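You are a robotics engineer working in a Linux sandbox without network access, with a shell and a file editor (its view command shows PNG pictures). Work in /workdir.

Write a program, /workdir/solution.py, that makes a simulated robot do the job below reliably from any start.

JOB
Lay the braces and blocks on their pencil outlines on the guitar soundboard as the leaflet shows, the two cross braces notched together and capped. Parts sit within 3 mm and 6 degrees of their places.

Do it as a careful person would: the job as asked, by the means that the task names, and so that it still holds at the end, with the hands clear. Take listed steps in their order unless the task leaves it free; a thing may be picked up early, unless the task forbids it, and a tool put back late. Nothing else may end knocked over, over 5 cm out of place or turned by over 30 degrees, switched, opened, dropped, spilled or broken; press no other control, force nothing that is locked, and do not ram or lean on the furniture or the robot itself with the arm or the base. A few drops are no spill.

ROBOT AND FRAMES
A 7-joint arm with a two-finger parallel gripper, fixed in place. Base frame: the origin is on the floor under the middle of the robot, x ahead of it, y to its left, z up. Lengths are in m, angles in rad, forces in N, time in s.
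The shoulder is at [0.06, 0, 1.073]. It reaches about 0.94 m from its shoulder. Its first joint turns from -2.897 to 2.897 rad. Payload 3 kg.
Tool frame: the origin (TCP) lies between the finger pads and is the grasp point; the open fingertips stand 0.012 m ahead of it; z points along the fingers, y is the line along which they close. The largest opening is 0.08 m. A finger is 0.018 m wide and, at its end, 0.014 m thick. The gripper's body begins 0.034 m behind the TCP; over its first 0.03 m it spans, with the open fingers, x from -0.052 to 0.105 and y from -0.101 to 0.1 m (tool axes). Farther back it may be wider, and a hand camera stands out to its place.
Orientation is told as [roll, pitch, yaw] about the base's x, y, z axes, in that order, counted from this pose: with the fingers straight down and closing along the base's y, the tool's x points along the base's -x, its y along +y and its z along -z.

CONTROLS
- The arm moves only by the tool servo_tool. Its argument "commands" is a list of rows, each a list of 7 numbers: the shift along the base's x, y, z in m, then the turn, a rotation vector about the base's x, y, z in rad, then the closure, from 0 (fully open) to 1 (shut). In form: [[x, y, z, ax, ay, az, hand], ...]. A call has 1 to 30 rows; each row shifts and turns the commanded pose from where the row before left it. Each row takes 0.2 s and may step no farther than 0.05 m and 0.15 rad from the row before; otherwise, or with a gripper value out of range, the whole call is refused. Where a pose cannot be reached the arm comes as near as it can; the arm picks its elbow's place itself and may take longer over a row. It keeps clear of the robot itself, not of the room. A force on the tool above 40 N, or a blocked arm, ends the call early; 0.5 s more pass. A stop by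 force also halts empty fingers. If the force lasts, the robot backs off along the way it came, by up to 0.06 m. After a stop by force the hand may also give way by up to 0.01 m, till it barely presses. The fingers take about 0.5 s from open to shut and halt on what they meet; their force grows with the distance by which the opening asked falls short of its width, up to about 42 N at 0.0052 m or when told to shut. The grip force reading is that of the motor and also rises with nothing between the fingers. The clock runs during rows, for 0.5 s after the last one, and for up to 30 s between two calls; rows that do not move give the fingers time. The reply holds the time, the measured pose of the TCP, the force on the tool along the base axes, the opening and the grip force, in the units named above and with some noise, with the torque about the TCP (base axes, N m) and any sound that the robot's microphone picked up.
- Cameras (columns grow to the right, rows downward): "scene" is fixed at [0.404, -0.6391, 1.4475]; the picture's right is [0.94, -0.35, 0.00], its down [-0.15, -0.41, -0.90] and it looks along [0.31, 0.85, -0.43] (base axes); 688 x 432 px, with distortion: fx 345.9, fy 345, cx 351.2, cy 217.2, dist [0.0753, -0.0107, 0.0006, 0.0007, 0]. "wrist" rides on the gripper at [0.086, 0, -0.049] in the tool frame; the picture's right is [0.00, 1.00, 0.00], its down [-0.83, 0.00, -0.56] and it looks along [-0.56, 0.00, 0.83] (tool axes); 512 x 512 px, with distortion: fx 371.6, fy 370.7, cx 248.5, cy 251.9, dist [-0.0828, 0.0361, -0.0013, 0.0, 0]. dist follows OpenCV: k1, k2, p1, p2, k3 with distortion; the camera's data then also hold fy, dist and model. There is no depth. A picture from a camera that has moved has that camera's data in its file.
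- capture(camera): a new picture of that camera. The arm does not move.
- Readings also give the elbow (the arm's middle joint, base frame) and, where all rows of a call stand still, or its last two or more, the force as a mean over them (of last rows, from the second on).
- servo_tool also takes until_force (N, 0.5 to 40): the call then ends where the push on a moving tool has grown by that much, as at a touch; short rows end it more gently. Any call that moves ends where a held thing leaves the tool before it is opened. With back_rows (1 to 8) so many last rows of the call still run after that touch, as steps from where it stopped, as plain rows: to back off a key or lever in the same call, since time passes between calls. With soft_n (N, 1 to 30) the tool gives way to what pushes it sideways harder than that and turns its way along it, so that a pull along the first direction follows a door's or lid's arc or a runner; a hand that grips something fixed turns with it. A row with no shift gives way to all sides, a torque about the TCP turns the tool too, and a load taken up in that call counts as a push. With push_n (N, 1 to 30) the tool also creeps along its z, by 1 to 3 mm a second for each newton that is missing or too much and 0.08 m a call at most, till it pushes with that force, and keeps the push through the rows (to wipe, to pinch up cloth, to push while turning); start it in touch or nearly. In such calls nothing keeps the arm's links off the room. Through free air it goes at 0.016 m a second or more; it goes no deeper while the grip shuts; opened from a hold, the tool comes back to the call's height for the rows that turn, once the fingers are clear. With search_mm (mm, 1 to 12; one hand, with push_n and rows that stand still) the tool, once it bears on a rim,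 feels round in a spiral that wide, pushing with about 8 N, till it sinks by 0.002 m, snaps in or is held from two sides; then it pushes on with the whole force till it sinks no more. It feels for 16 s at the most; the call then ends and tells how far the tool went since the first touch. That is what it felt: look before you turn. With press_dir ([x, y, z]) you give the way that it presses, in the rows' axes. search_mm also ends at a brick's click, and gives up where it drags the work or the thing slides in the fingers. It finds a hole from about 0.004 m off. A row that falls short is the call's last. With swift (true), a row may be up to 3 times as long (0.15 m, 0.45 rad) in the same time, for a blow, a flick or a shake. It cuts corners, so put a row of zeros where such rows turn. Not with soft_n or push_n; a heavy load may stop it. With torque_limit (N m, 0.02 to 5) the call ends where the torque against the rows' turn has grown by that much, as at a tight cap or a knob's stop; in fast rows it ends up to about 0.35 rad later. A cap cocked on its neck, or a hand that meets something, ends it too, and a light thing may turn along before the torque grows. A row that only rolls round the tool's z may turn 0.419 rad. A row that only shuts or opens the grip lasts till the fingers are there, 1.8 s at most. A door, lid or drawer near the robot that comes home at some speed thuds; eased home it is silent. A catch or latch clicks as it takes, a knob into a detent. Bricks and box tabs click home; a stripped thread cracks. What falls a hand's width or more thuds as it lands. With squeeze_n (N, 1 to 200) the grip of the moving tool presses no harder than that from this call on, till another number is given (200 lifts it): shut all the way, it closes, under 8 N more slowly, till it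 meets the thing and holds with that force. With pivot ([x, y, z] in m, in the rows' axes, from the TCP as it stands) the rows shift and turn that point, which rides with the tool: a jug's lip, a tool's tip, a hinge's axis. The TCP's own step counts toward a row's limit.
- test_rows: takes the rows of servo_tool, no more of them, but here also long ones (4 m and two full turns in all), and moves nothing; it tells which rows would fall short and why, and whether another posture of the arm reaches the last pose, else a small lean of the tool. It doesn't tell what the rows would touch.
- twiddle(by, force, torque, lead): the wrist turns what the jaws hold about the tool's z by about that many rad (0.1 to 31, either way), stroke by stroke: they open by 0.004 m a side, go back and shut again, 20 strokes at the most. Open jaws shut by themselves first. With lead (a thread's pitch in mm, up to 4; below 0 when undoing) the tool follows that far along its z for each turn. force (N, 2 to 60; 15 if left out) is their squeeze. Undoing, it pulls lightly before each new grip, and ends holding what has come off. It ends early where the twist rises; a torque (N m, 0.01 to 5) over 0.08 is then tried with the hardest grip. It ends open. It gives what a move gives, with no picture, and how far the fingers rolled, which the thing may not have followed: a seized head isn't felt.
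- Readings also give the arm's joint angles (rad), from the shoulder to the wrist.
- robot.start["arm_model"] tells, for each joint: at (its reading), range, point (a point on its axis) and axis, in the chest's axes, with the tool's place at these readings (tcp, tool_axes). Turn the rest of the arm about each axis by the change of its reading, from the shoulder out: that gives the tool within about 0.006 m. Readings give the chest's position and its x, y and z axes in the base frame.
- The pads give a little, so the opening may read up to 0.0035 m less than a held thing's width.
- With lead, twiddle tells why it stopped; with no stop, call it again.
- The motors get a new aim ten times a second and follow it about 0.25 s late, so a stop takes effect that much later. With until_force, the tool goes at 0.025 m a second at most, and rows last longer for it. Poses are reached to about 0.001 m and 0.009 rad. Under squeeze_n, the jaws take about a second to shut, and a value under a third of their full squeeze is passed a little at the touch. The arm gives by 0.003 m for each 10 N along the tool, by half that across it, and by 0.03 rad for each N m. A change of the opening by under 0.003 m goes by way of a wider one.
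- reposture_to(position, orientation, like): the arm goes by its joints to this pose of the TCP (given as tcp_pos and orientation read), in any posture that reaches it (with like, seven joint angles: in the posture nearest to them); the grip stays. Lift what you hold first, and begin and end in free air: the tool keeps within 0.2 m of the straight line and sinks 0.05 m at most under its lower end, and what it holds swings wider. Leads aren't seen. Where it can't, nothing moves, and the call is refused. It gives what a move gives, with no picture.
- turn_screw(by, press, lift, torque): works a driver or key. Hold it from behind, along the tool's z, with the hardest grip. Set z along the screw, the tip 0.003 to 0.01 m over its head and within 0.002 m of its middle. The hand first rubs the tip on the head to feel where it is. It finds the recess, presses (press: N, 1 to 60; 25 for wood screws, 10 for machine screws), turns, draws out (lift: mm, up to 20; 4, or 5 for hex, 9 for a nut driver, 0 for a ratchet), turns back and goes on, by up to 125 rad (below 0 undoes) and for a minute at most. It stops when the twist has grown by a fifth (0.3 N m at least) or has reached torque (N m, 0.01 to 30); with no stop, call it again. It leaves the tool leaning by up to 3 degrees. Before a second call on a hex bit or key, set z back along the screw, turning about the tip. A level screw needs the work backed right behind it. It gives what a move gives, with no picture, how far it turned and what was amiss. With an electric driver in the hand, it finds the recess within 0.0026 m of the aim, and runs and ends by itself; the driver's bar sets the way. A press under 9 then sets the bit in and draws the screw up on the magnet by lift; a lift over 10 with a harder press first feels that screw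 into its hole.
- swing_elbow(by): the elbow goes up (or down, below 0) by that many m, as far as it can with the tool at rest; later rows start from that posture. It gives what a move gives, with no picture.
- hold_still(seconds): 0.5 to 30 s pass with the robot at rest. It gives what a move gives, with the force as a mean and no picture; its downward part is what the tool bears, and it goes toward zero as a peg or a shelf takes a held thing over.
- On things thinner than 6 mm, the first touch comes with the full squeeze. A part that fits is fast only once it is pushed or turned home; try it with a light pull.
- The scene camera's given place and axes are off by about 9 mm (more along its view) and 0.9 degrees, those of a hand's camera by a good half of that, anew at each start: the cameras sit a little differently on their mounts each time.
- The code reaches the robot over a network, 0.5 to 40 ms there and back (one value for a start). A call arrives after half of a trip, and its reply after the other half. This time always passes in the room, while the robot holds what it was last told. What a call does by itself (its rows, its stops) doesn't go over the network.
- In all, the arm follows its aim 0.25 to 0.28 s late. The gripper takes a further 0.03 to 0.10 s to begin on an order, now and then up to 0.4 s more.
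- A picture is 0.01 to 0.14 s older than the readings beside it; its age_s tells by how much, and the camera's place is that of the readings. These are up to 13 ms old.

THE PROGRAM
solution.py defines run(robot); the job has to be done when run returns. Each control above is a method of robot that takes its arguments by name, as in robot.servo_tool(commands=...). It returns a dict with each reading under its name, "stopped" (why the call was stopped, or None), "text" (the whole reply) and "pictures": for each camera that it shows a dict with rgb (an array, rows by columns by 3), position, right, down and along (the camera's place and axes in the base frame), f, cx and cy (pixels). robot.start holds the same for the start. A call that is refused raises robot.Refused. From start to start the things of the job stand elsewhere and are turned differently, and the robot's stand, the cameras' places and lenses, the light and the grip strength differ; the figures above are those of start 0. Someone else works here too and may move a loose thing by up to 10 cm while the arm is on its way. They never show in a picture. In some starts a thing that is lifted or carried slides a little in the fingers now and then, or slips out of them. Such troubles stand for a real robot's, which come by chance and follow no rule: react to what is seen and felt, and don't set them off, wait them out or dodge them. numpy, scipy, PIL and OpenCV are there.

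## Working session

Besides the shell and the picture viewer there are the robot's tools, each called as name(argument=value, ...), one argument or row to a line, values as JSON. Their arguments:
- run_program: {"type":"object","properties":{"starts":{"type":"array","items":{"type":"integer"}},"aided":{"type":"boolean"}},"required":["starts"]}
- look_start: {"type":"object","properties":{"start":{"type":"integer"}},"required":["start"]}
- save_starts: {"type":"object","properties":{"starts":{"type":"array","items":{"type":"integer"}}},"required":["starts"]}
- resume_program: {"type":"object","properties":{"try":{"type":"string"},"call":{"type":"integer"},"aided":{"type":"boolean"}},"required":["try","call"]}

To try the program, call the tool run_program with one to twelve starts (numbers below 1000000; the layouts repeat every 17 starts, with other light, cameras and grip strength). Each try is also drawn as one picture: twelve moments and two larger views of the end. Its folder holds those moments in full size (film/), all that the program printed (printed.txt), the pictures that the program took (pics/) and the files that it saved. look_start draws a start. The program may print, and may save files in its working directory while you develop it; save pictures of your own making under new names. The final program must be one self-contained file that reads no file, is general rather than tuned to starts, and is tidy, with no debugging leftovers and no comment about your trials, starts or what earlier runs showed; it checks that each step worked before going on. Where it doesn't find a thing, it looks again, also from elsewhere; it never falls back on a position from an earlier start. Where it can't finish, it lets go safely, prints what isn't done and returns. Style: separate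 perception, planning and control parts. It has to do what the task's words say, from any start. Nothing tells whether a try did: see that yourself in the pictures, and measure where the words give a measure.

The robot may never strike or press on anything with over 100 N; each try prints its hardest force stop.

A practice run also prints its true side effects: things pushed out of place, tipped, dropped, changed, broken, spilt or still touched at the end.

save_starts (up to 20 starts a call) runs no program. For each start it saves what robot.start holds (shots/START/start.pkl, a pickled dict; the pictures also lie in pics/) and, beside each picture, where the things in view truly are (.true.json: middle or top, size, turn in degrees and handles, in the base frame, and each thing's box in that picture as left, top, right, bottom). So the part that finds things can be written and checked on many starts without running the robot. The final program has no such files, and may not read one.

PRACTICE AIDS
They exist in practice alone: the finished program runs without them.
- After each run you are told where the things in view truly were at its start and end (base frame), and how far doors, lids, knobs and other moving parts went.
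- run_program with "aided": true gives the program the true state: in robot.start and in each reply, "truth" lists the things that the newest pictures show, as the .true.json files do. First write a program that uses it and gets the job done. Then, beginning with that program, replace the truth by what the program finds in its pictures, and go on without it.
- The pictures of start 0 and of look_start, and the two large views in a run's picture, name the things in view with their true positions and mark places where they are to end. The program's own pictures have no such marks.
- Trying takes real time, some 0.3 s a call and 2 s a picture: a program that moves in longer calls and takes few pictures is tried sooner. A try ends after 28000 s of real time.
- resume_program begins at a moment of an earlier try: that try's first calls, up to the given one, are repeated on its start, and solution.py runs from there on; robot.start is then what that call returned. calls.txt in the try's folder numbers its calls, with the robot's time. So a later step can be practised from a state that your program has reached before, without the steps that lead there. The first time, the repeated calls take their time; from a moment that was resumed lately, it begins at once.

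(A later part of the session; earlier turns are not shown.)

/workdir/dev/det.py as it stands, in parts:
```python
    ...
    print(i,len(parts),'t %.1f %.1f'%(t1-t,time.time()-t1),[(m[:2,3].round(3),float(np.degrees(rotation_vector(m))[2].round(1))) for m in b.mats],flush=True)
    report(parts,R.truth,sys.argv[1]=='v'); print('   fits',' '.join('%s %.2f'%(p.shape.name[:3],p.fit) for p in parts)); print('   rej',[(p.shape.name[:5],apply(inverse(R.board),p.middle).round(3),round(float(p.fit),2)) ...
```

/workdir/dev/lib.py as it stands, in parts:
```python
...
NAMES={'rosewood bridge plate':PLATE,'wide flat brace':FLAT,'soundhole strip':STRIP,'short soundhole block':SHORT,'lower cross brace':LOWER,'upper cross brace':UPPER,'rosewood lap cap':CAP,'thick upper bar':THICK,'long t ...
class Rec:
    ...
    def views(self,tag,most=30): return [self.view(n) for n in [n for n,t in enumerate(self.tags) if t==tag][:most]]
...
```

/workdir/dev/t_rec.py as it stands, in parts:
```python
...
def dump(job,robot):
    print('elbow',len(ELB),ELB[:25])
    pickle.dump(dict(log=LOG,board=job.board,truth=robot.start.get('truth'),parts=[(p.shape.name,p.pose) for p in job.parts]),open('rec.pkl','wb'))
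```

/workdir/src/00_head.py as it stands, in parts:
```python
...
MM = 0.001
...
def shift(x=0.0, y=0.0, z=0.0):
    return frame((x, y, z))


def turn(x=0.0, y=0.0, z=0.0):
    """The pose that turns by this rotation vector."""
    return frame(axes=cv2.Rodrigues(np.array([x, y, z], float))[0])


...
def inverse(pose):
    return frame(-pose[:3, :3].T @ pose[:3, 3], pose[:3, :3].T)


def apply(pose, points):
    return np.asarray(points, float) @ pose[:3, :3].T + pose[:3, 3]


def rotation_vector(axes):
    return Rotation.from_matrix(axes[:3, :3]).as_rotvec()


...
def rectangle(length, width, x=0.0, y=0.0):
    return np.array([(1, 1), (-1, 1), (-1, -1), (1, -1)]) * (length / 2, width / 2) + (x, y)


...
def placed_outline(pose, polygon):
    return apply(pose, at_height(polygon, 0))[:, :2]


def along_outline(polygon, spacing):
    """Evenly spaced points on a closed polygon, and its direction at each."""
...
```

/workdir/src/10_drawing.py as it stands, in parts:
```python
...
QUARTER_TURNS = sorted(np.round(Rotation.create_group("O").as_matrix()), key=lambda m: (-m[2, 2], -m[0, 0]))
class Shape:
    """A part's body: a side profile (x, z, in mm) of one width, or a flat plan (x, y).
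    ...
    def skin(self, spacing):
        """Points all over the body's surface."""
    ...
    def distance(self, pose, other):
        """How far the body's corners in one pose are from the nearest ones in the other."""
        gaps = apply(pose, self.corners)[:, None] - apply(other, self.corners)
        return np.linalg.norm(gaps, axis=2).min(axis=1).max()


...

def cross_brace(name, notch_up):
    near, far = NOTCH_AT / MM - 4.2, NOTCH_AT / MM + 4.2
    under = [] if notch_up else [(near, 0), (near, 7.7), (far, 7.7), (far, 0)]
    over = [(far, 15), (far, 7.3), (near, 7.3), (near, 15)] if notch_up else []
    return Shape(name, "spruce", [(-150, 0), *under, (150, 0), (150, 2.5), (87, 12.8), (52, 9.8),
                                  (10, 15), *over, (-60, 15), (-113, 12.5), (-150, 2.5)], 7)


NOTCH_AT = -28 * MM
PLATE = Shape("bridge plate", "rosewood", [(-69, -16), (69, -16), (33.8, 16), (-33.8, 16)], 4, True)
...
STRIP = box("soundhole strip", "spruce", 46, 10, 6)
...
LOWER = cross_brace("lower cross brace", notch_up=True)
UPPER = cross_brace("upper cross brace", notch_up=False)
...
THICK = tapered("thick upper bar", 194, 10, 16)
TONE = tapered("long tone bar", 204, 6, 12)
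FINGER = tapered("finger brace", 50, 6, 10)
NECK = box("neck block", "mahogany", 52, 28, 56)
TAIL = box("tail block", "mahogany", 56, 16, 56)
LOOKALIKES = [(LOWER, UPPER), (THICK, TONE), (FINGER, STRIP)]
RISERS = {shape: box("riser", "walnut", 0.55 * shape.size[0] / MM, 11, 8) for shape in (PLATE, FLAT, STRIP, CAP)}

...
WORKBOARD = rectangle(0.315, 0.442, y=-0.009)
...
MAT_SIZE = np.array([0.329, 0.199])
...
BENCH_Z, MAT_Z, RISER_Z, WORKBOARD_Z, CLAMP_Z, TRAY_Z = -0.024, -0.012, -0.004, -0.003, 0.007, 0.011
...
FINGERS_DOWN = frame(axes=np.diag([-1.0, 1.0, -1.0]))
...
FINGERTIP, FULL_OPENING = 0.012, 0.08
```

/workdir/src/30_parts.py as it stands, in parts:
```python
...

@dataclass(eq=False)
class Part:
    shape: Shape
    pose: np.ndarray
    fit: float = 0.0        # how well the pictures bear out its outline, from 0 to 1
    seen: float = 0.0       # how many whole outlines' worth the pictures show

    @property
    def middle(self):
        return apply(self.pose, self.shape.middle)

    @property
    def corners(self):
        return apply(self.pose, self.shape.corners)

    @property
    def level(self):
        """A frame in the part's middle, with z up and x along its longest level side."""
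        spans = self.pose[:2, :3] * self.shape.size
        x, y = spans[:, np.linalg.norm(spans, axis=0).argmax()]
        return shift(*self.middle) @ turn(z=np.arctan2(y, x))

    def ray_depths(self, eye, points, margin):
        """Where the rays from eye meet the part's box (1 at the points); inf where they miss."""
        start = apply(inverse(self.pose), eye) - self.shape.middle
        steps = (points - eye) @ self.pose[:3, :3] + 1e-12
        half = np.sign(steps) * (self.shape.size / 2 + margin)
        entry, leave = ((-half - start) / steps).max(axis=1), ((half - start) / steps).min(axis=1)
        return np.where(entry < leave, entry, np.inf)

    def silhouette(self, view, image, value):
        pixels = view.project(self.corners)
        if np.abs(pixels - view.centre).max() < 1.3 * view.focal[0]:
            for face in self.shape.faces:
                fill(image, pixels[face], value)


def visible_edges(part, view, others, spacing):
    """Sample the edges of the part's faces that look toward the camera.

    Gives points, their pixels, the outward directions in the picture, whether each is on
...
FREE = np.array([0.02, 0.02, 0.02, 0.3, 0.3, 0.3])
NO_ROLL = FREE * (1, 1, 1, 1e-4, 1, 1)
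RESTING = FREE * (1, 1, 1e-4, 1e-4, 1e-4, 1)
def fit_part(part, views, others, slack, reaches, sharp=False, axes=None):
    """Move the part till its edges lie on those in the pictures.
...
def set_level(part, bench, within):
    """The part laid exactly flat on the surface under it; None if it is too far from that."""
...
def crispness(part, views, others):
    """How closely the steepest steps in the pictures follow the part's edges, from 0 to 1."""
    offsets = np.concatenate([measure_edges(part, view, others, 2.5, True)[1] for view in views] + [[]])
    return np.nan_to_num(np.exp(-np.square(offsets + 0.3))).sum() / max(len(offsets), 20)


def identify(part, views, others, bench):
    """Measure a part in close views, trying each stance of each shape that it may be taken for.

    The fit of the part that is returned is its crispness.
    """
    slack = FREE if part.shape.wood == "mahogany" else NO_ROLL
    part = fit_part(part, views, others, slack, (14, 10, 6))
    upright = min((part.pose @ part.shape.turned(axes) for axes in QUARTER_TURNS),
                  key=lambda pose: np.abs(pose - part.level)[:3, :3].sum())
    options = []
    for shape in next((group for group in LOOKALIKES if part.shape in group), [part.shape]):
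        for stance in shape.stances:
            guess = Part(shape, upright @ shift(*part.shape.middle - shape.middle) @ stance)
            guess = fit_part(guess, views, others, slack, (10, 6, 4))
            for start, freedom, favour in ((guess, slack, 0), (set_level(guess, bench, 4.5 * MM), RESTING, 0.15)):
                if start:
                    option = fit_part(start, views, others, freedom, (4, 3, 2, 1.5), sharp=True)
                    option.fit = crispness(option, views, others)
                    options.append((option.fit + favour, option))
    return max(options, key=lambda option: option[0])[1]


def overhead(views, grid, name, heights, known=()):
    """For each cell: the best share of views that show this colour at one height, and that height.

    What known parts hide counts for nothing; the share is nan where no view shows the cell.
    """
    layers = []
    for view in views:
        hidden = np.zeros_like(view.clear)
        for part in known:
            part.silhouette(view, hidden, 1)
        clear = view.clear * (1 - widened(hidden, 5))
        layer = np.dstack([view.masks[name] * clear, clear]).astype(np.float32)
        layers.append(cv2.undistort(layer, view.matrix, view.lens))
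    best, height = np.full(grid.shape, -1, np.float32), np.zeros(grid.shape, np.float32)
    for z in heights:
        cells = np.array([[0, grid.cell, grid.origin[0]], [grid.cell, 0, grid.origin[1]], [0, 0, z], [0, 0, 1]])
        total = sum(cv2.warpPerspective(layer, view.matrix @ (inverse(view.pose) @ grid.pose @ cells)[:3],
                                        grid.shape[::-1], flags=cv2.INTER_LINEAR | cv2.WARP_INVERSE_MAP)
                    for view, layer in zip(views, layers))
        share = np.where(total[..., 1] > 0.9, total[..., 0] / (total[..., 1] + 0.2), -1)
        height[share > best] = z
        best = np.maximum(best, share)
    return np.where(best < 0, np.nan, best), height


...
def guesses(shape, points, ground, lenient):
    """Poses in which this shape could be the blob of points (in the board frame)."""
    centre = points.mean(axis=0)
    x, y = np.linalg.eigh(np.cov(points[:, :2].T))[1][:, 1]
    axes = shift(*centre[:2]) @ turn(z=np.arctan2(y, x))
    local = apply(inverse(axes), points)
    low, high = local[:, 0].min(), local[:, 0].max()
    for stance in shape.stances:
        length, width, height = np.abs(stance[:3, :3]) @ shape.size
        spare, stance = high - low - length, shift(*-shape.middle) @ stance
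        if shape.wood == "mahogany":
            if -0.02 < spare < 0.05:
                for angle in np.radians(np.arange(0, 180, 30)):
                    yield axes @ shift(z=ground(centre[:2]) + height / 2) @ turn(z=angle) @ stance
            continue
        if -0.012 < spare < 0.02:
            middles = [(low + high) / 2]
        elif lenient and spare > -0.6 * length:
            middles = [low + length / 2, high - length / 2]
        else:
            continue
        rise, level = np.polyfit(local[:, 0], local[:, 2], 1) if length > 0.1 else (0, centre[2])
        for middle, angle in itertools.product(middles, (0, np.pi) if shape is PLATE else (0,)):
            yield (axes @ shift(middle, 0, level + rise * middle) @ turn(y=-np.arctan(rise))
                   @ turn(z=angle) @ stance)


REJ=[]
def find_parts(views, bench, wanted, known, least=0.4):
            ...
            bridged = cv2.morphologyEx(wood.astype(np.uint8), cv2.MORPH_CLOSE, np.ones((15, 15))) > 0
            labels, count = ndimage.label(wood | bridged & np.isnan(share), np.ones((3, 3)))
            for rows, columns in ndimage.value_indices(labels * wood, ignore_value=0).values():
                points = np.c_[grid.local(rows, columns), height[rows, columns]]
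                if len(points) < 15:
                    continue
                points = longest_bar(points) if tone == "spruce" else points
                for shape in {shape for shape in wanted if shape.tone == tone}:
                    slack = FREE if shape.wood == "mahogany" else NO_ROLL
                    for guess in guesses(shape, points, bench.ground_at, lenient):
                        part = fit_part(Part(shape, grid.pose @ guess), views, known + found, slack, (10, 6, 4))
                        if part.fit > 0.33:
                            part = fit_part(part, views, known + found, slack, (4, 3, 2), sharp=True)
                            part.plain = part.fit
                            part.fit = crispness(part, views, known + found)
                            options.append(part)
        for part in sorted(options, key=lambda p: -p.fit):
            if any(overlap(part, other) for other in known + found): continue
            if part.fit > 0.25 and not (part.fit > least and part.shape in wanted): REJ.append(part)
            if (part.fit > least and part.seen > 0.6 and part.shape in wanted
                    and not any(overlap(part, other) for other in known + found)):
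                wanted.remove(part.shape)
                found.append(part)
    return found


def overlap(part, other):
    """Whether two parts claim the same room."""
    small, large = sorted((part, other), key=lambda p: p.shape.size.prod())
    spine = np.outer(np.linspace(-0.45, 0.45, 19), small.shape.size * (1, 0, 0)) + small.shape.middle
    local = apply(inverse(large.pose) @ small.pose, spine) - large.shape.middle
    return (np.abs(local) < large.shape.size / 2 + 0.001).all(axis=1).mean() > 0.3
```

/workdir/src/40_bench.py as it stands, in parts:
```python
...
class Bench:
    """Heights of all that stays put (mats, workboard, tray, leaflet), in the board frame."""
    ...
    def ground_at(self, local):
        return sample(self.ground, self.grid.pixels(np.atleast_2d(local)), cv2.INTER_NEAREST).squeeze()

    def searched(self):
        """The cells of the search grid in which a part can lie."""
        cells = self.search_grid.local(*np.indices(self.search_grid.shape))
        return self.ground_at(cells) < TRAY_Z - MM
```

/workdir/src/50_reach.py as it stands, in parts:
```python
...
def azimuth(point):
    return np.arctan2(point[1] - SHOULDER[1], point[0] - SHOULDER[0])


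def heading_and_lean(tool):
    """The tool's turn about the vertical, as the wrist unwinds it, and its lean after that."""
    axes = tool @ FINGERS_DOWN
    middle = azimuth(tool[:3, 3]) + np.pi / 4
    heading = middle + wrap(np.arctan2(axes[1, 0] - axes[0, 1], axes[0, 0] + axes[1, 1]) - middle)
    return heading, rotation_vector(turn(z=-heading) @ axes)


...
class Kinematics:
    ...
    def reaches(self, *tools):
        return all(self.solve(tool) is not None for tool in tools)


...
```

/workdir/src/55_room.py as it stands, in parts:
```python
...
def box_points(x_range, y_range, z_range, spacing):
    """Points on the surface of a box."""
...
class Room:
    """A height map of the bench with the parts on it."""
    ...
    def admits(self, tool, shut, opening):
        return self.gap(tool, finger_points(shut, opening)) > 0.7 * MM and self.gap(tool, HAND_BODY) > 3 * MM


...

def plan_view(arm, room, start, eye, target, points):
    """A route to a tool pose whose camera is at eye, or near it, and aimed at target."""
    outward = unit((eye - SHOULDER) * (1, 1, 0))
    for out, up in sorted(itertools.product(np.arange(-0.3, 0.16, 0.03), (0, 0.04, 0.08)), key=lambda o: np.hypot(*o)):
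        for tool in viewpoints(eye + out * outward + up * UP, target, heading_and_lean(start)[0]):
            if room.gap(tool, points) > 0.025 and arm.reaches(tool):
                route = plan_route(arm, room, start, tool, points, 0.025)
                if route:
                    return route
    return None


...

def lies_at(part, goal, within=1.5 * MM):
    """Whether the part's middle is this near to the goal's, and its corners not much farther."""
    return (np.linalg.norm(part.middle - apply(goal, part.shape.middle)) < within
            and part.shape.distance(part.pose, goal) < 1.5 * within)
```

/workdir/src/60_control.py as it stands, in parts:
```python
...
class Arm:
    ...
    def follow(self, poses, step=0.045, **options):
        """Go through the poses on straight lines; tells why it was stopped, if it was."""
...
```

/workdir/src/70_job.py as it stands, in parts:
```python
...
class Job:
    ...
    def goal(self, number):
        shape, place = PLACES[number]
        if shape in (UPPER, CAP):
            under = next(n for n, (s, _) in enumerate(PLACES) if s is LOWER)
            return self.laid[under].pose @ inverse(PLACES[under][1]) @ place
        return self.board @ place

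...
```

```bash
cd /workdir && python3 - <<'E'
p='src/55_room.py'; s=open(p).read()
a=s.index('@dataclass\nclass Grasp'); b=s.index('def plan_view')
s=s[:a]+'''@dataclass
class Move:
    """A part, how the tool holds it, and where it is then laid down."""
    part: Part
    hold: np.ndarray        # the tool's pose in the part's frame
    goal: np.ndarray
    width: float
    opening: float
    cost: float


RELEASE_GAP = 0.005
EASY = 4.5                  # the cost up to which a move is made without looking for a better way


@functools.cache
def holds(shape):
    """The ways to hold an upright part, the best first: (cost, width, tool poses from deep to shallow)."""
    options = []
    for quarter in range(4):
        span, width = np.roll(shape.size[:2], quarter)
        if width > 0.06:
            continue
        offsets = [0] if shape in BLOCKS else [u for u in np.arange(-0.14, 0.141, 0.01) if abs(u) < max(span / 2 - 0.012, MM)]
        for offset in offsets:
            axes = turn(z=quarter * np.pi / 2) @ shift(offset)
            x, y, z = apply(inverse(axes), shape.skin(0.001)).T
            top = min(z[(np.abs(x) < 0.005) & (side * y > width / 2 - 0.2 * MM)].max(initial=0) for side in (1, -1))
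            for lean in np.radians(np.arange(-75, 76, 5) if shape in BLOCKS else (0, -10, 10, -20, 20, -30, -40)):
                if shape in BLOCKS:
                    tools = [shift(z=top - depth) @ turn(y=lean) for depth in (0.011, 0.007, 0.003, 0.016, 0.022)]
                else:
                    tools = [shift(z=tip + 0.0095 * abs(np.sin(lean))) @ turn(y=lean) @ shift(z=FINGERTIP)
                             for tip in np.arange(max(MM, 0.2 * top - 0.5 * MM), top - 2.4 * MM, 1.2 * MM)]
                tools = [axes @ tool @ FINGERS_DOWN for tool in tools]
                cost = 6 * abs(lean) + abs(offset) / 0.015 + quarter % 2 * (0.5 if shape in BLOCKS else 3)
                options.append((cost, width, [t for t in tools if apply(inverse(t), shape.corners)[:, 2].min() > -0.03]))
    return sorted(options, key=lambda option: option[0])


def plan_grasp(arm, room, part, goal, limit=np.inf):
    """The best move that fits the part both where it lies and at its goal, or None.

    The room must not hold the part itself.
    """
    shape, best = part.shape, None
    twins = [twin for twin in shape.twins if (part.pose @ twin)[2, 2] > -0.45]
    for cost, width, depths in holds(shape):
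        if cost >= limit:
            break
        for twin, spare in itertools.product(twins, (0.012, 0.007)):
            opening = min(width + spare, FULL_OPENING)
            for depth, hold in enumerate(depths):
                pick, place = part.pose @ twin @ hold, goal @ hold
                if pick[2, 2] > -0.2 or abs(pick[2, 1]) > 0.45:
                    break
                if room.admits(pick, width, opening) and room.admits(place, width, width + RELEASE_GAP):
                    total = (cost + 0.1 * depth + (spare < 0.01) + 3 * (1 + pick[2, 2]) + 2 * abs(pick[2, 1])
                             + 0.1 * sum(abs(heading_and_lean(t)[0] - azimuth(t[:3, 3]) - 0.6) for t in (pick, place)))
                    if total < limit and arm.reaches(pick, shift(z=0.06) @ pick, place, shift(z=0.05) @ place):
                        best, limit = Move(part, twin @ hold, goal @ inverse(twin), width, opening, total), total
                    break
    return best


def free_spots(room, shape, stance, parts, count):
    """Poses in this stance on bare felt, the roomiest first and spread over the headings."""
    bench, spots = room.bench, []
    taken = np.vstack([apply(inverse(bench.board) @ p.pose, p.shape.skin(0.02))[:, :2] for p in parts]
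                      + [along_outline(WORKBOARD, 0.02)[0]])
    length, width, height = np.abs(stance[:3, :3]) @ shape.size
    around = box_points((-length / 2 - 0.006, length / 2 + 0.006), (-width / 2 - 0.012, width / 2 + 0.012), (0, 0.001), 0.004)
    foot = rectangle(min(length, 0.1 + 0.3 * length), width)
    for mat, x, y, quarter in itertools.product(bench.mats, np.arange(-0.12, 0.121, 0.03),
                                                np.arange(-0.075, 0.076, 0.015), range(8)):
        on_mat = shift(x, y, MAT_Z) @ turn(z=quarter * np.pi / 4)
        spot = bench.board @ mat @ on_mat
        if (np.abs(placed_outline(on_mat, foot)) < MAT_SIZE / 2 - 0.012).all() and room.gap(spot, around) > -0.5 * MM:
            clear = np.linalg.norm(placed_outline(mat @ on_mat, foot)[:, None] - taken, axis=2).min()
            spots.append((clear, quarter, spot @ shift(z=height / 2) @ shift(*-shape.middle) @ stance))
    chosen = []
    for _, quarter, pose in sorted(spots, key=lambda spot: -spot[0]):
        if not any(quarter == q and np.linalg.norm(pose[:3, 3] - p[:3, 3]) < 0.06 for q, p in chosen):
            chosen.append((quarter, pose))
    return [pose for _, pose in chosen[:count]]


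def plan_parking(arm, bench, parts, part, suits=lambda pose: True):
    """A move that sets the part upright on bare felt, in a pose that suits what is to follow."""
    others = [other for other in parts if other is not part]
    room, best = Room(bench, others), None
    for rank, spot in enumerate(free_spots(room, part.shape, np.eye(4), others, 48)):
        if best and rank % 8 == 0:
            break
        move = plan_grasp(arm, room, part, spot, best.cost - 0.3 if best else np.inf)
        if move and suits(spot):
            best = move
    return best


def plan_move(arm, bench, parts, loose, part, goal):
    """The next move toward the goal: straight there, by way of the felt, or of a part in the way."""
    others = [other for other in parts if other is not part]
    room = Room(bench, others)
    neighbours = [other for other in loose if other is not part]
    for other in neighbours:
        if Room(bench, [other]).gap(goal @ shift(z=0.5 * MM), widened_skin(part.shape)) < 0:
            return plan_parking(arm, bench, parts, other)
    direct = plan_grasp(arm, room, part, goal)
    if direct and direct.cost < EASY:
        return direct
    for other in sorted(neighbours, key=lambda p: np.linalg.norm(p.middle - part.middle)):
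        if (other.shape in BLOCKS or not direct) and min(np.linalg.norm(other.middle[:2] - p[:2])
                                                         for p in (part.middle, goal[:3, 3])) < 0.2:
            freed = Room(bench, [p for p in others if p is not other])
            if plan_grasp(arm, freed, part, goal, EASY if direct else np.inf):
                move = plan_parking(arm, bench, parts, other)
                if move:
                    return move
    if direct and part.shape is not UPPER and (direct.goal @ direct.hold)[2, 2] < -0.8:
        return direct
    return plan_parking(arm, bench, parts, part,
                        lambda spot: plan_grasp(arm, room, Part(part.shape, spot), goal, EASY)) or direct


def widened_skin(shape):
    return (shape.skin(0.002) - shape.middle) * (1 + np.array([0.003, 0.003, 0]) / shape.size) + shape.middle


'''+s[b:]
s=s.replace('''def lies_at(part, goal, within=1.5 * MM):
    """Whether the part's middle is this near to the goal's, and its corners not much farther."""
    return (np.linalg.norm(part.middle - apply(goal, part.shape.middle)) < within
            and part.shape.distance(part.pose, goal) < 1.5 * within)
''','''def lies_at(part, goal, within):
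    """Whether the part's middle is this near to the goal's, and it is hardly turned against it."""
    gap = part.middle - apply(goal, part.shape.middle)
    turned = min(np.linalg.norm(rotation_vector(inverse(goal) @ part.pose @ twin)) for twin in part.shape.twins)
    return (np.hypot(*gap[:2]) < within and abs(gap[2]) < 2 * MM
            and turned < min(0.03 * within / MM, 3 * within / part.shape.size[0]))
''')
open(p,'w').write(s)

p='src/10_drawing.py'; s=open(p).read()
s=s.replace('''LOOKALIKES = [(LOWER, UPPER), (THICK, TONE), (FINGER, STRIP)]
''','''BLOCKS = (NECK, TAIL)
LOOKALIKES = [(THICK, TONE), (FINGER, STRIP)]
NOTCHES = {LOWER: cross_brace("notch", True, only_notch=True), UPPER: cross_brace("notch", False, only_notch=True)}
''')
a=s.index('def cross_brace'); b=s.index('NOTCH_AT = ')
s=s[:a]+'''def cross_brace(name, notch_up, only_notch=False):
    near, far = NOTCH_AT / MM - 4.2, NOTCH_AT / MM + 4.2
    under = [] if notch_up else [(near, 0), (near, 7.7), (far, 7.7), (far, 0)]
    over = [(far, 15), (far, 7.3), (near, 7.3), (near, 15)] if notch_up else []
    if only_notch:
        return Shape(name, "spruce", [(near - 3, 0), *under, (far + 3, 0), (far + 3, 15), *over, (near - 3, 15)], 7)
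    return Shape(name, "spruce", [(-150, 0), *under, (150, 0), (150, 2.5), (87, 12.8), (52, 9.8),
                                  (10, 15), *over, (-60, 15), (-113, 12.5), (-150, 2.5)], 7)


'''+s[b:]
open(p,'w').write(s)

p='src/30_parts.py'; s=open(p).read()
s=s.replace('''    seen: float = 0.0       # how many whole outlines' worth the pictures show
''','''    seen: float = 0.0       # how many whole outlines' worth the pictures show
    sure: bool = False      # whether close views have told it from the shapes that look like it
''')
a=s.index('def identify'); b=s.index('def overhead')
s=s[:a]+'''def identify(part, views, others, bench):
    """Measure a part in close views, trying each stance of each shape that it may be taken for.

    The fit of the part that is returned is its crispness.
    """
    slack = FREE if part.shape in BLOCKS else NO_ROLL
    shapes = next((group for group in LOOKALIKES if part.shape in group and not part.sure), [part.shape])
    rough = fit_part(part, views, others, slack, (14, 10, 6))
    upright = min((rough.pose @ part.shape.turned(axes) for axes in QUARTER_TURNS),
                  key=lambda pose: np.abs(pose - rough.level)[:3, :3].sum())
    options = []
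    for shape in shapes:
        for stance in shape.stances:
            guess = Part(shape, upright @ shift(*part.shape.middle - shape.middle) @ stance)
            guess = fit_part(guess, views, others, slack, (10, 6, 4))
            for start, freedom, favour in ((guess, FREE, 0), (set_level(guess, bench, 4.5 * MM), RESTING, 0.15)):
                if start:
                    option = fit_part(start, views, others, freedom, (4, 3, 2, 1.5), sharp=True)
                    option.fit = crispness(option, views, others)
                    options.append((option.fit + favour, option))
    best = max(options, key=lambda option: option[0])[1]
    if best.shape in NOTCHES and not part.sure:
        best.shape = max(NOTCHES, key=lambda shape: crispness(Part(NOTCHES[shape], best.pose), views, others))
    return best


'''+s[b:]
s=s.replace('slack = FREE if shape.wood == "mahogany" else NO_ROLL','slack = FREE if shape in BLOCKS else NO_ROLL').replace('if shape.wood == "mahogany":','if shape in BLOCKS:')
s=s.replace("REJ=[]\n","").replace("                            part.plain = part.fit\n","").replace('''            if any(overlap(part, other) for other in known + found): continue
            if part.fit > 0.25 and not (part.fit > least and part.shape in wanted): REJ.append(part)
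''','')
s=s.replace("if (part.fit > least and part.seen > 0.6 and part.shape in wanted\n","if (part.fit > least and part.seen > 0.6 and part.shape in wanted and bench.bears(part)\n")
open(p,'w').write(s)
p='src/40_bench.py'; s=open(p).read()
s=s.replace('''    def searched(self):''','''    def bears(self, part):
        """Whether the part neither sinks into the bench nor floats far over it."""
        local = apply(inverse(self.board) @ part.pose, part.shape.skin(0.01))
        clearance = local[:, 2] - self.ground_at(local)
        return np.percentile(clearance, 5) > -0.006 and clearance.min() < 0.02

    def searched(self):''')
open(p,'w').write(s)
p='dev/det.py'; s=open(p).read()
s=s.replace("print('   rej',[(p.shape.name[:5],apply(inverse(R.board),p.middle).round(3),round(float(p.fit),2)) for p in REJ[:4]]); REJ.clear(); ","pickle.dump([(p.shape.name,p.pose) for p in parts],open(f'rec/{i}.parts','wb')); ")
open(p,'w').write(s)
E
cat > dev/t.py <<'E'
exec(open('dev/lib.py').read())
SH={s.name:s for s in NAMES.values()}
print([ (s.name,s.middle) for s in NOTCHES.values()])
for i in (17,21,23,24,28,32):
    R=Rec(i); parts=[Part(SH[n],p) for n,p in R.r['parts']]; b=Bench(R.board,R.views('survey'))
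    for n,p in enumerate(parts):
        if p.shape in NOTCHES:
            vs=R.views(f'close{n}'); o=[q for q in parts if q is not p]
            t=min(R.truth,key=lambda t:np.linalg.norm(t['centre']-p.middle)); t0=time.time()
            q=identify(p,vs,o,b)
            print(i,t['name'],t['tilt'],'->',q.shape.name,'%.2f'%q.fit,np.degrees(rotation_vector(inverse(q.level)@q.pose)).round(1),((q.middle-t['centre'])*1e3).round(1),[round(float(crispness(Part(NOTCHES[s],q.pose),vs,o)),2) for s in NOTCHES],'%.1fs'%(time.time()-t0))
    del R
E
timeout 500 python3 dev/t.py
```

```text
[('notch', array([0.   , 0.   , 0.007])), ('notch', array([0.   , 0.   , 0.007]))]
17 upper cross brace 0 -> upper cross brace 0.65 [ 1.3 -0.1  0. ] [-0.2 -0.2  0.4] [0.17, 0.31] 1.5s
17 lower cross brace 5 -> lower cross brace 0.75 [-2.6 -3.2 -0.1] [ 0.2 -0.1 -0.3] [0.43, 0.22] 0.9s
21 upper cross brace 0 -> upper cross brace 0.71 [-1.4 -0.1 -0. ] [0.1 0.6 0.3] [0.19, 0.29] 1.2s
21 lower cross brace 0 -> lower cross brace 0.68 [ 1.1 -0.1  0. ] [-0.7  0.4 -0.5] [0.34, 0.18] 1.5s
23 upper cross brace 0 -> upper cross brace 0.74 [-1.9 -0.1 -0. ] [0.5 0.3 0.5] [0.19, 0.33] 1.5s
23 lower cross brace 0 -> lower cross brace 0.70 [-1.4 -0.  -0. ] [-0.2  0.4 -0.8] [0.34, 0.21] 1.2s
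24 upper cross brace 0 -> upper cross brace 0.70 [ 1.2 -0.   0. ] [-0.1  0.3  0.7] [0.17, 0.31] 1.5s
24 lower cross brace 0 -> lower cross brace 0.67 [ 1.  -0.1  0. ] [-0.1  0.4 -0.6] [0.38, 0.17] 1.3s
28 lower cross brace 9 -> lower cross brace 0.78 [ 7.1  3.6 -0.2] [-0.2 -0.6 -0.8] [0.37, 0.21] 0.9s
28 upper cross brace 0 -> upper cross brace 0.71 [ 0.9 -0.1  0. ] [-0.7 -0.3  0.5] [0.2, 0.36] 1.5s
32 lower cross brace 3 -> lower cross brace 0.76 [ 0.4 -3.7  0. ] [-0.8  0.2 -1. ] [0.36, 0.18] 0.9s
32 upper cross brace 0 -> upper cross brace 0.75 [-0.7 -0.1 -0. ] [-0.5 -0.2  0.4] [0.19, 0.33] 1.5s
```

```bash
cd /workdir && wc -l src/*.py dev/*.py && cat src/00_head.py src/10_drawing.py
```

```text
   116 src/00_head.py
   146 src/10_drawing.py
   238 src/20_camera.py
   307 src/30_parts.py
    87 src/40_bench.py
    90 src/50_reach.py
   230 src/55_room.py
   113 src/60_control.py
   181 src/70_job.py
    33 dev/base0.py
    17 dev/cl.py
    26 dev/cls.py
    28 dev/col.py
    20 dev/col2.py
    21 dev/det.py
    83 dev/drawfit.py
    15 dev/drawfit2.py
    29 dev/fix.py
    11 dev/hand.py
    17 dev/idn.py
     9 dev/lf.py
    31 dev/lib.py
    19 dev/mk.py
    13 dev/mont.py
    17 dev/pg.py
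    22 dev/pnp.py
    23 dev/pnp2.py
    24 dev/prof.py
    15 dev/ri.py
     7 dev/sv.py
    12 dev/t.py
     9 dev/t_all.py
    11 dev/t_collect.py
    33 dev/t_rec.py
    29 dev/t_settle.py
    18 dev/u.py
  2100 total
"""Lay the braces and blocks on their pencil outlines on a guitar soundboard.

The program has four parts: the job's drawing, perception, planning and control; the
job at the end strings them together in the leaflet's order.  Lengths are in m and angles
in rad unless a table says otherwise.  Poses are 4 x 4 matrices in the robot's base frame.
The board frame has its origin on the soundboard's face where the cross braces meet,
y toward the neck and z up.
"""
import functools
import itertools
from dataclasses import dataclass

import cv2
import numpy as np
from scipy import ndimage
from scipy.spatial.transform import Rotation

MM = 0.001
UP = np.array([0.0, 0.0, 1.0])


# ======================================================================================
# Geometry
# ======================================================================================

def frame(position=(0, 0, 0), axes=None):
    pose = np.eye(4)
    pose[:3, 3] = position
    if axes is not None:
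        pose[:3, :3] = axes
    return pose


def shift(x=0.0, y=0.0, z=0.0):
    return frame((x, y, z))


def turn(x=0.0, y=0.0, z=0.0):
    """The pose that turns by this rotation vector."""
    return frame(axes=cv2.Rodrigues(np.array([x, y, z], float))[0])


def twist(step):
    """The pose for a shift and a rotation vector, given as six numbers."""
    return shift(*step[:3]) @ turn(*step[3:6])


def inverse(pose):
    return frame(-pose[:3, :3].T @ pose[:3, 3], pose[:3, :3].T)


def apply(pose, points):
    return np.asarray(points, float) @ pose[:3, :3].T + pose[:3, 3]


def rotation_vector(axes):
    return Rotation.from_matrix(axes[:3, :3]).as_rotvec()


def wrap(angle):
    return (angle + np.pi) % (2 * np.pi) - np.pi


def unit(vectors):
    return vectors / np.maximum(np.linalg.norm(vectors, axis=-1, keepdims=True), 1e-12)


def at_height(points, z):
    points = np.asarray(points, float)
    return np.concatenate([points, np.full(points.shape[:-1] + (1,), z)], axis=-1)


def rectangle(length, width, x=0.0, y=0.0):
    return np.array([(1, 1), (-1, 1), (-1, -1), (1, -1)]) * (length / 2, width / 2) + (x, y)


def circle(radius, x=0.0, y=0.0):
    angles = np.linspace(0, 2 * np.pi, 32, endpoint=False)
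    return np.c_[x + radius * np.cos(angles), y + radius * np.sin(angles)]


def placed_outline(pose, polygon):
    return apply(pose, at_height(polygon, 0))[:, :2]


def along_outline(polygon, spacing):
    """Evenly spaced points on a closed polygon, and its direction at each."""
    points, directions = [], []
    for a, b in zip(polygon, np.roll(polygon, -1, axis=0)):
        count = max(1, int(np.linalg.norm(b - a) / spacing))
        points.append(a + np.outer((np.arange(count) + 0.5) / count, b - a))
        directions.append(np.tile(unit(b - a), (count, 1)))
    return np.vstack(points), np.vstack(directions)


def fill(image, polygon, value):
    """Paint a polygon that is given in (column, row) pixels."""
    corners = np.round(np.clip(polygon, -1e5, 1e5) * 16).astype(np.int32)
    cv2.fillPoly(image, [corners], value, shift=4)


def robust_fit(residuals, guess, prior, scale, rounds=4):
    """Gauss-Newton with Cauchy weights; prior is each number's spread about zero."""
    values = np.array(guess, float)
    for _ in range(rounds):
        errors = residuals(values)
        slopes = np.array([(residuals(values + 1e-6 * e) - errors) / 1e-6
                           for e in np.eye(len(values))]).T
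        spread = max(scale, 2 * np.median(np.abs(errors)))
        weights = 1 / (spread ** 2 + errors ** 2)
        stiffness = 1 / np.square(prior)
        values -= np.linalg.solve(slopes.T @ (slopes * weights[:, None]) + np.diag(stiffness),
                                  slopes.T @ (weights * errors) + stiffness * values)
    return values


# ======================================================================================
# The job's drawing: the parts, their places and the things that they lie among
# ======================================================================================

QUARTER_TURNS = sorted(np.round(Rotation.create_group("O").as_matrix()), key=lambda m: (-m[2, 2], -m[0, 0]))


class Shape:
    """A part's body: a side profile (x, z, in mm) of one width, or a flat plan (x, y).

    Its origin is in the middle of the face that goes on the soundboard.  Twins are the turns
    that leave the body as it is; stances are the ways in which it can rest, long side along x.
    """

    def __init__(self, name, wood, profile, depth, flat=False):
        self.name, self.wood = name, wood
        self.tone = "spruce" if wood == "spruce" else "dark"
        profile = np.array(profile, float) * MM
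        depth *= MM
        count = len(profile)
        if flat:
            ends = [at_height(profile, z) for z in (0, depth)]
        else:
            ends = [at_height(profile, y)[:, [0, 2, 1]] for y in (depth / 2, -depth / 2)]
        self.corners = np.vstack(ends)
        self.size = np.ptp(self.corners, axis=0)
        self.middle = np.array([0, 0, self.size[2] / 2])
        ring = list(range(count))
        self.faces = [ring[::-1], [count + i for i in ring]]
        self.faces += [[i, (i + 1) % count, (i + 1) % count + count, i + count] for i in ring]
        self.normals = unit(np.array([
            np.cross(self.corners[f], np.roll(self.corners[f], -1, axis=0)).sum(axis=0)
            for f in self.faces]))
        self.footprint = profile if flat else rectangle(*self.size[:2])
        sides = {edge: number for number, face in enumerate(self.faces)
                 for edge in zip(face, np.roll(face, -1))}
        self.edges = np.array([(*edge, number, sides[edge[::-1]]) for edge, number in sides.items()])
        self.twins = [twin for twin in (self.turned(axes) for axes in QUARTER_TURNS)
                      if self.distance(twin, np.eye(4)) < 0.1 * MM]
        self.stances = []
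        for axes in QUARTER_TURNS:
            stance = self.turned(axes)
            spans = np.abs(axes) @ self.size
            if (spans[0] >= spans[1] and spans[2] < 5 * spans[1]
                    and all(self.distance(stance, other) > 0.1 * MM for other in self.stances)):
                self.stances.append(stance)

    @functools.cache
    def skin(self, spacing):
        """Points all over the body's surface."""
        points = []
        for face, normal in zip(self.faces, self.normals):
            corners = self.corners[face]
            along = unit(corners[1] - corners[0])
            axes = frame(corners[0], np.array([along, np.cross(normal, along), normal]).T)
            outline = apply(inverse(axes), corners)[:, :2]
            grid = Grid(axes, *zip(outline.min(axis=0), outline.max(axis=0)), spacing)
            inside = np.zeros(grid.shape, np.uint8)
            grid.paint(inside, outline, 1)
            points += [grid.points()[inside > 0], along_outline(corners, spacing)[0]]
        return np.vstack(points)

    def turned(self, axes):
        return shift(*self.middle) @ frame(axes=axes) @ shift(*-self.middle)

    def distance(self, pose, other):
        """How far the body's corners in one pose are from the nearest ones in the other."""
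        gaps = apply(pose, self.corners)[:, None] - apply(other, self.corners)
        return np.linalg.norm(gaps, axis=2).min(axis=1).max()


def box(name, wood, length, width, height):
    return Shape(name, wood, rectangle(length, height, y=height / 2), width)


def tapered(name, length, width, height):
    end, shoulder = length / 2, 0.3 * length
    return Shape(name, "spruce", [(-end, 0), (end, 0), (end, 2.5), (shoulder, height),
                                  (-shoulder, height), (-end, 2.5)], width)


def cross_brace(name, notch_up, only_notch=False):
    near, far = NOTCH_AT / MM - 4.2, NOTCH_AT / MM + 4.2
    under = [] if notch_up else [(near, 0), (near, 7.7), (far, 7.7), (far, 0)]
    over = [(far, 15), (far, 7.3), (near, 7.3), (near, 15)] if notch_up else []
    if only_notch:
        return Shape(name, "spruce", [(near - 3, 0), *under, (far + 3, 0), (far + 3, 15), *over, (near - 3, 15)], 7)
    return Shape(name, "spruce", [(-150, 0), *under, (150, 0), (150, 2.5), (87, 12.8), (52, 9.8),
                                  (10, 15), *over, (-60, 15), (-113, 12.5), (-150, 2.5)], 7)


NOTCH_AT = -28 * MM
PLATE = Shape("bridge plate", "rosewood", [(-69, -16), (69, -16), (33.8, 16), (-33.8, 16)], 4, True)
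FLAT = box("wide flat brace", "spruce", 168, 16, 5)
STRIP = box("soundhole strip", "spruce", 46, 10, 6)
SHORT = box("short soundhole block", "spruce", 24, 7, 9)
LOWER = cross_brace("lower cross brace", notch_up=True)
UPPER = cross_brace("upper cross brace", notch_up=False)
CAP = box("lap cap", "rosewood", 36, 7, 5)
THICK = tapered("thick upper bar", 194, 10, 16)
TONE = tapered("long tone bar", 204, 6, 12)
FINGER = tapered("finger brace", 50, 6, 10)
NECK = box("neck block", "mahogany", 52, 28, 56)
TAIL = box("tail block", "mahogany", 56, 16, 56)
BLOCKS = (NECK, TAIL)
LOOKALIKES = [(THICK, TONE), (FINGER, STRIP)]
NOTCHES = {LOWER: cross_brace("notch", True, only_notch=True), UPPER: cross_brace("notch", False, only_notch=True)}
RISERS = {shape: box("riser", "walnut", 0.55 * shape.size[0] / MM, 11, 8) for shape in (PLATE, FLAT, STRIP, CAP)}

# In the leaflet's order: shape, x, y, z in mm and turn in degrees, in the board frame.
PLACES = [(shape, shift(x * MM, y * MM, z * MM) @ turn(z=np.radians(angle)))
          for shape, x, y, z, angle in [
    (FLAT, 0, 146, 0, 0), (PLATE, 0, -54, 0, 0),
    (SHORT, 0, 25.6, 0, 0), (STRIP, 52, 90, 0, 90), (STRIP, -52, 90, 0, 90),
    (LOWER, 20.81, -18.74, 0, -42),
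    (UPPER, -20.81, -18.74, 0, -138),
    (CAP, 0, 0, 15, -42),
    (THICK, 0, 123, 0, 0),
    (TONE, 11, -114.9, 0, -12.3), (TONE, -17, -148, 0, -15),
    (FINGER, 98, -46.5, 0, 48), (FINGER, 66.85, -18.35, 0, 48),
    (FINGER, -66.85, -18.35, 0, -48), (FINGER, -98, -46.5, 0, -48),
    (NECK, 0, 174, 0, 0), (TAIL, 0, -195, 0, 0)]]

HALF_SOUNDBOARD = np.array([
    (0, -209), (53, -205), (74, -200), (99, -190), (120, -175), (132, -160), (142, -140),
    (146, -115), (145, -90), (137, -60), (124, -30), (106, 0), (98, 20), (95, 40), (98, 60),
    (107, 90), (112, 115), (109, 140), (103, 160), (91, 175), (77, 185), (57, 190)]) * MM
SOUNDBOARD = np.vstack([HALF_SOUNDBOARD, [(0, 0.1925)], HALF_SOUNDBOARD[:0:-1] * (-1, 1)])
SOUNDHOLE = circle(0.0385, y=0.070)
WORKBOARD = rectangle(0.315, 0.442, y=-0.009)
CLAMPS = [circle(0.012, side * x, y) for side in (1, -1) for x, y in ((0.1165, 0.14), (0.1105, -0.191))]
MAT_SIZE = np.array([0.329, 0.199])
LEAFLET_WIDTH, LEAFLET_DEPTH, LEAFLET_HEIGHT, LEAFLET_SLOPE = 0.415, 0.3, 0.29, 1.8

# Heights over the soundboard's face, and that face's usual height as a first guess.
BENCH_Z, MAT_Z, RISER_Z, WORKBOARD_Z, CLAMP_Z, TRAY_Z = -0.024, -0.012, -0.004, -0.003, 0.007, 0.011
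LAP_Z = 0.015
USUAL_HEIGHT = 0.76

# The robot: tool axes with the fingers down, the hand camera's usual seat, and the shoulder.
FINGERS_DOWN = frame(axes=np.diag([-1.0, 1.0, -1.0]))
CAMERA_SEAT = shift(0.086, 0, -0.049) @ turn(y=-0.598) @ turn(z=np.pi / 2)
SHOULDER = np.array([0.06, 0.0, 1.073])
FINGERTIP, FULL_OPENING = 0.012, 0.08
```

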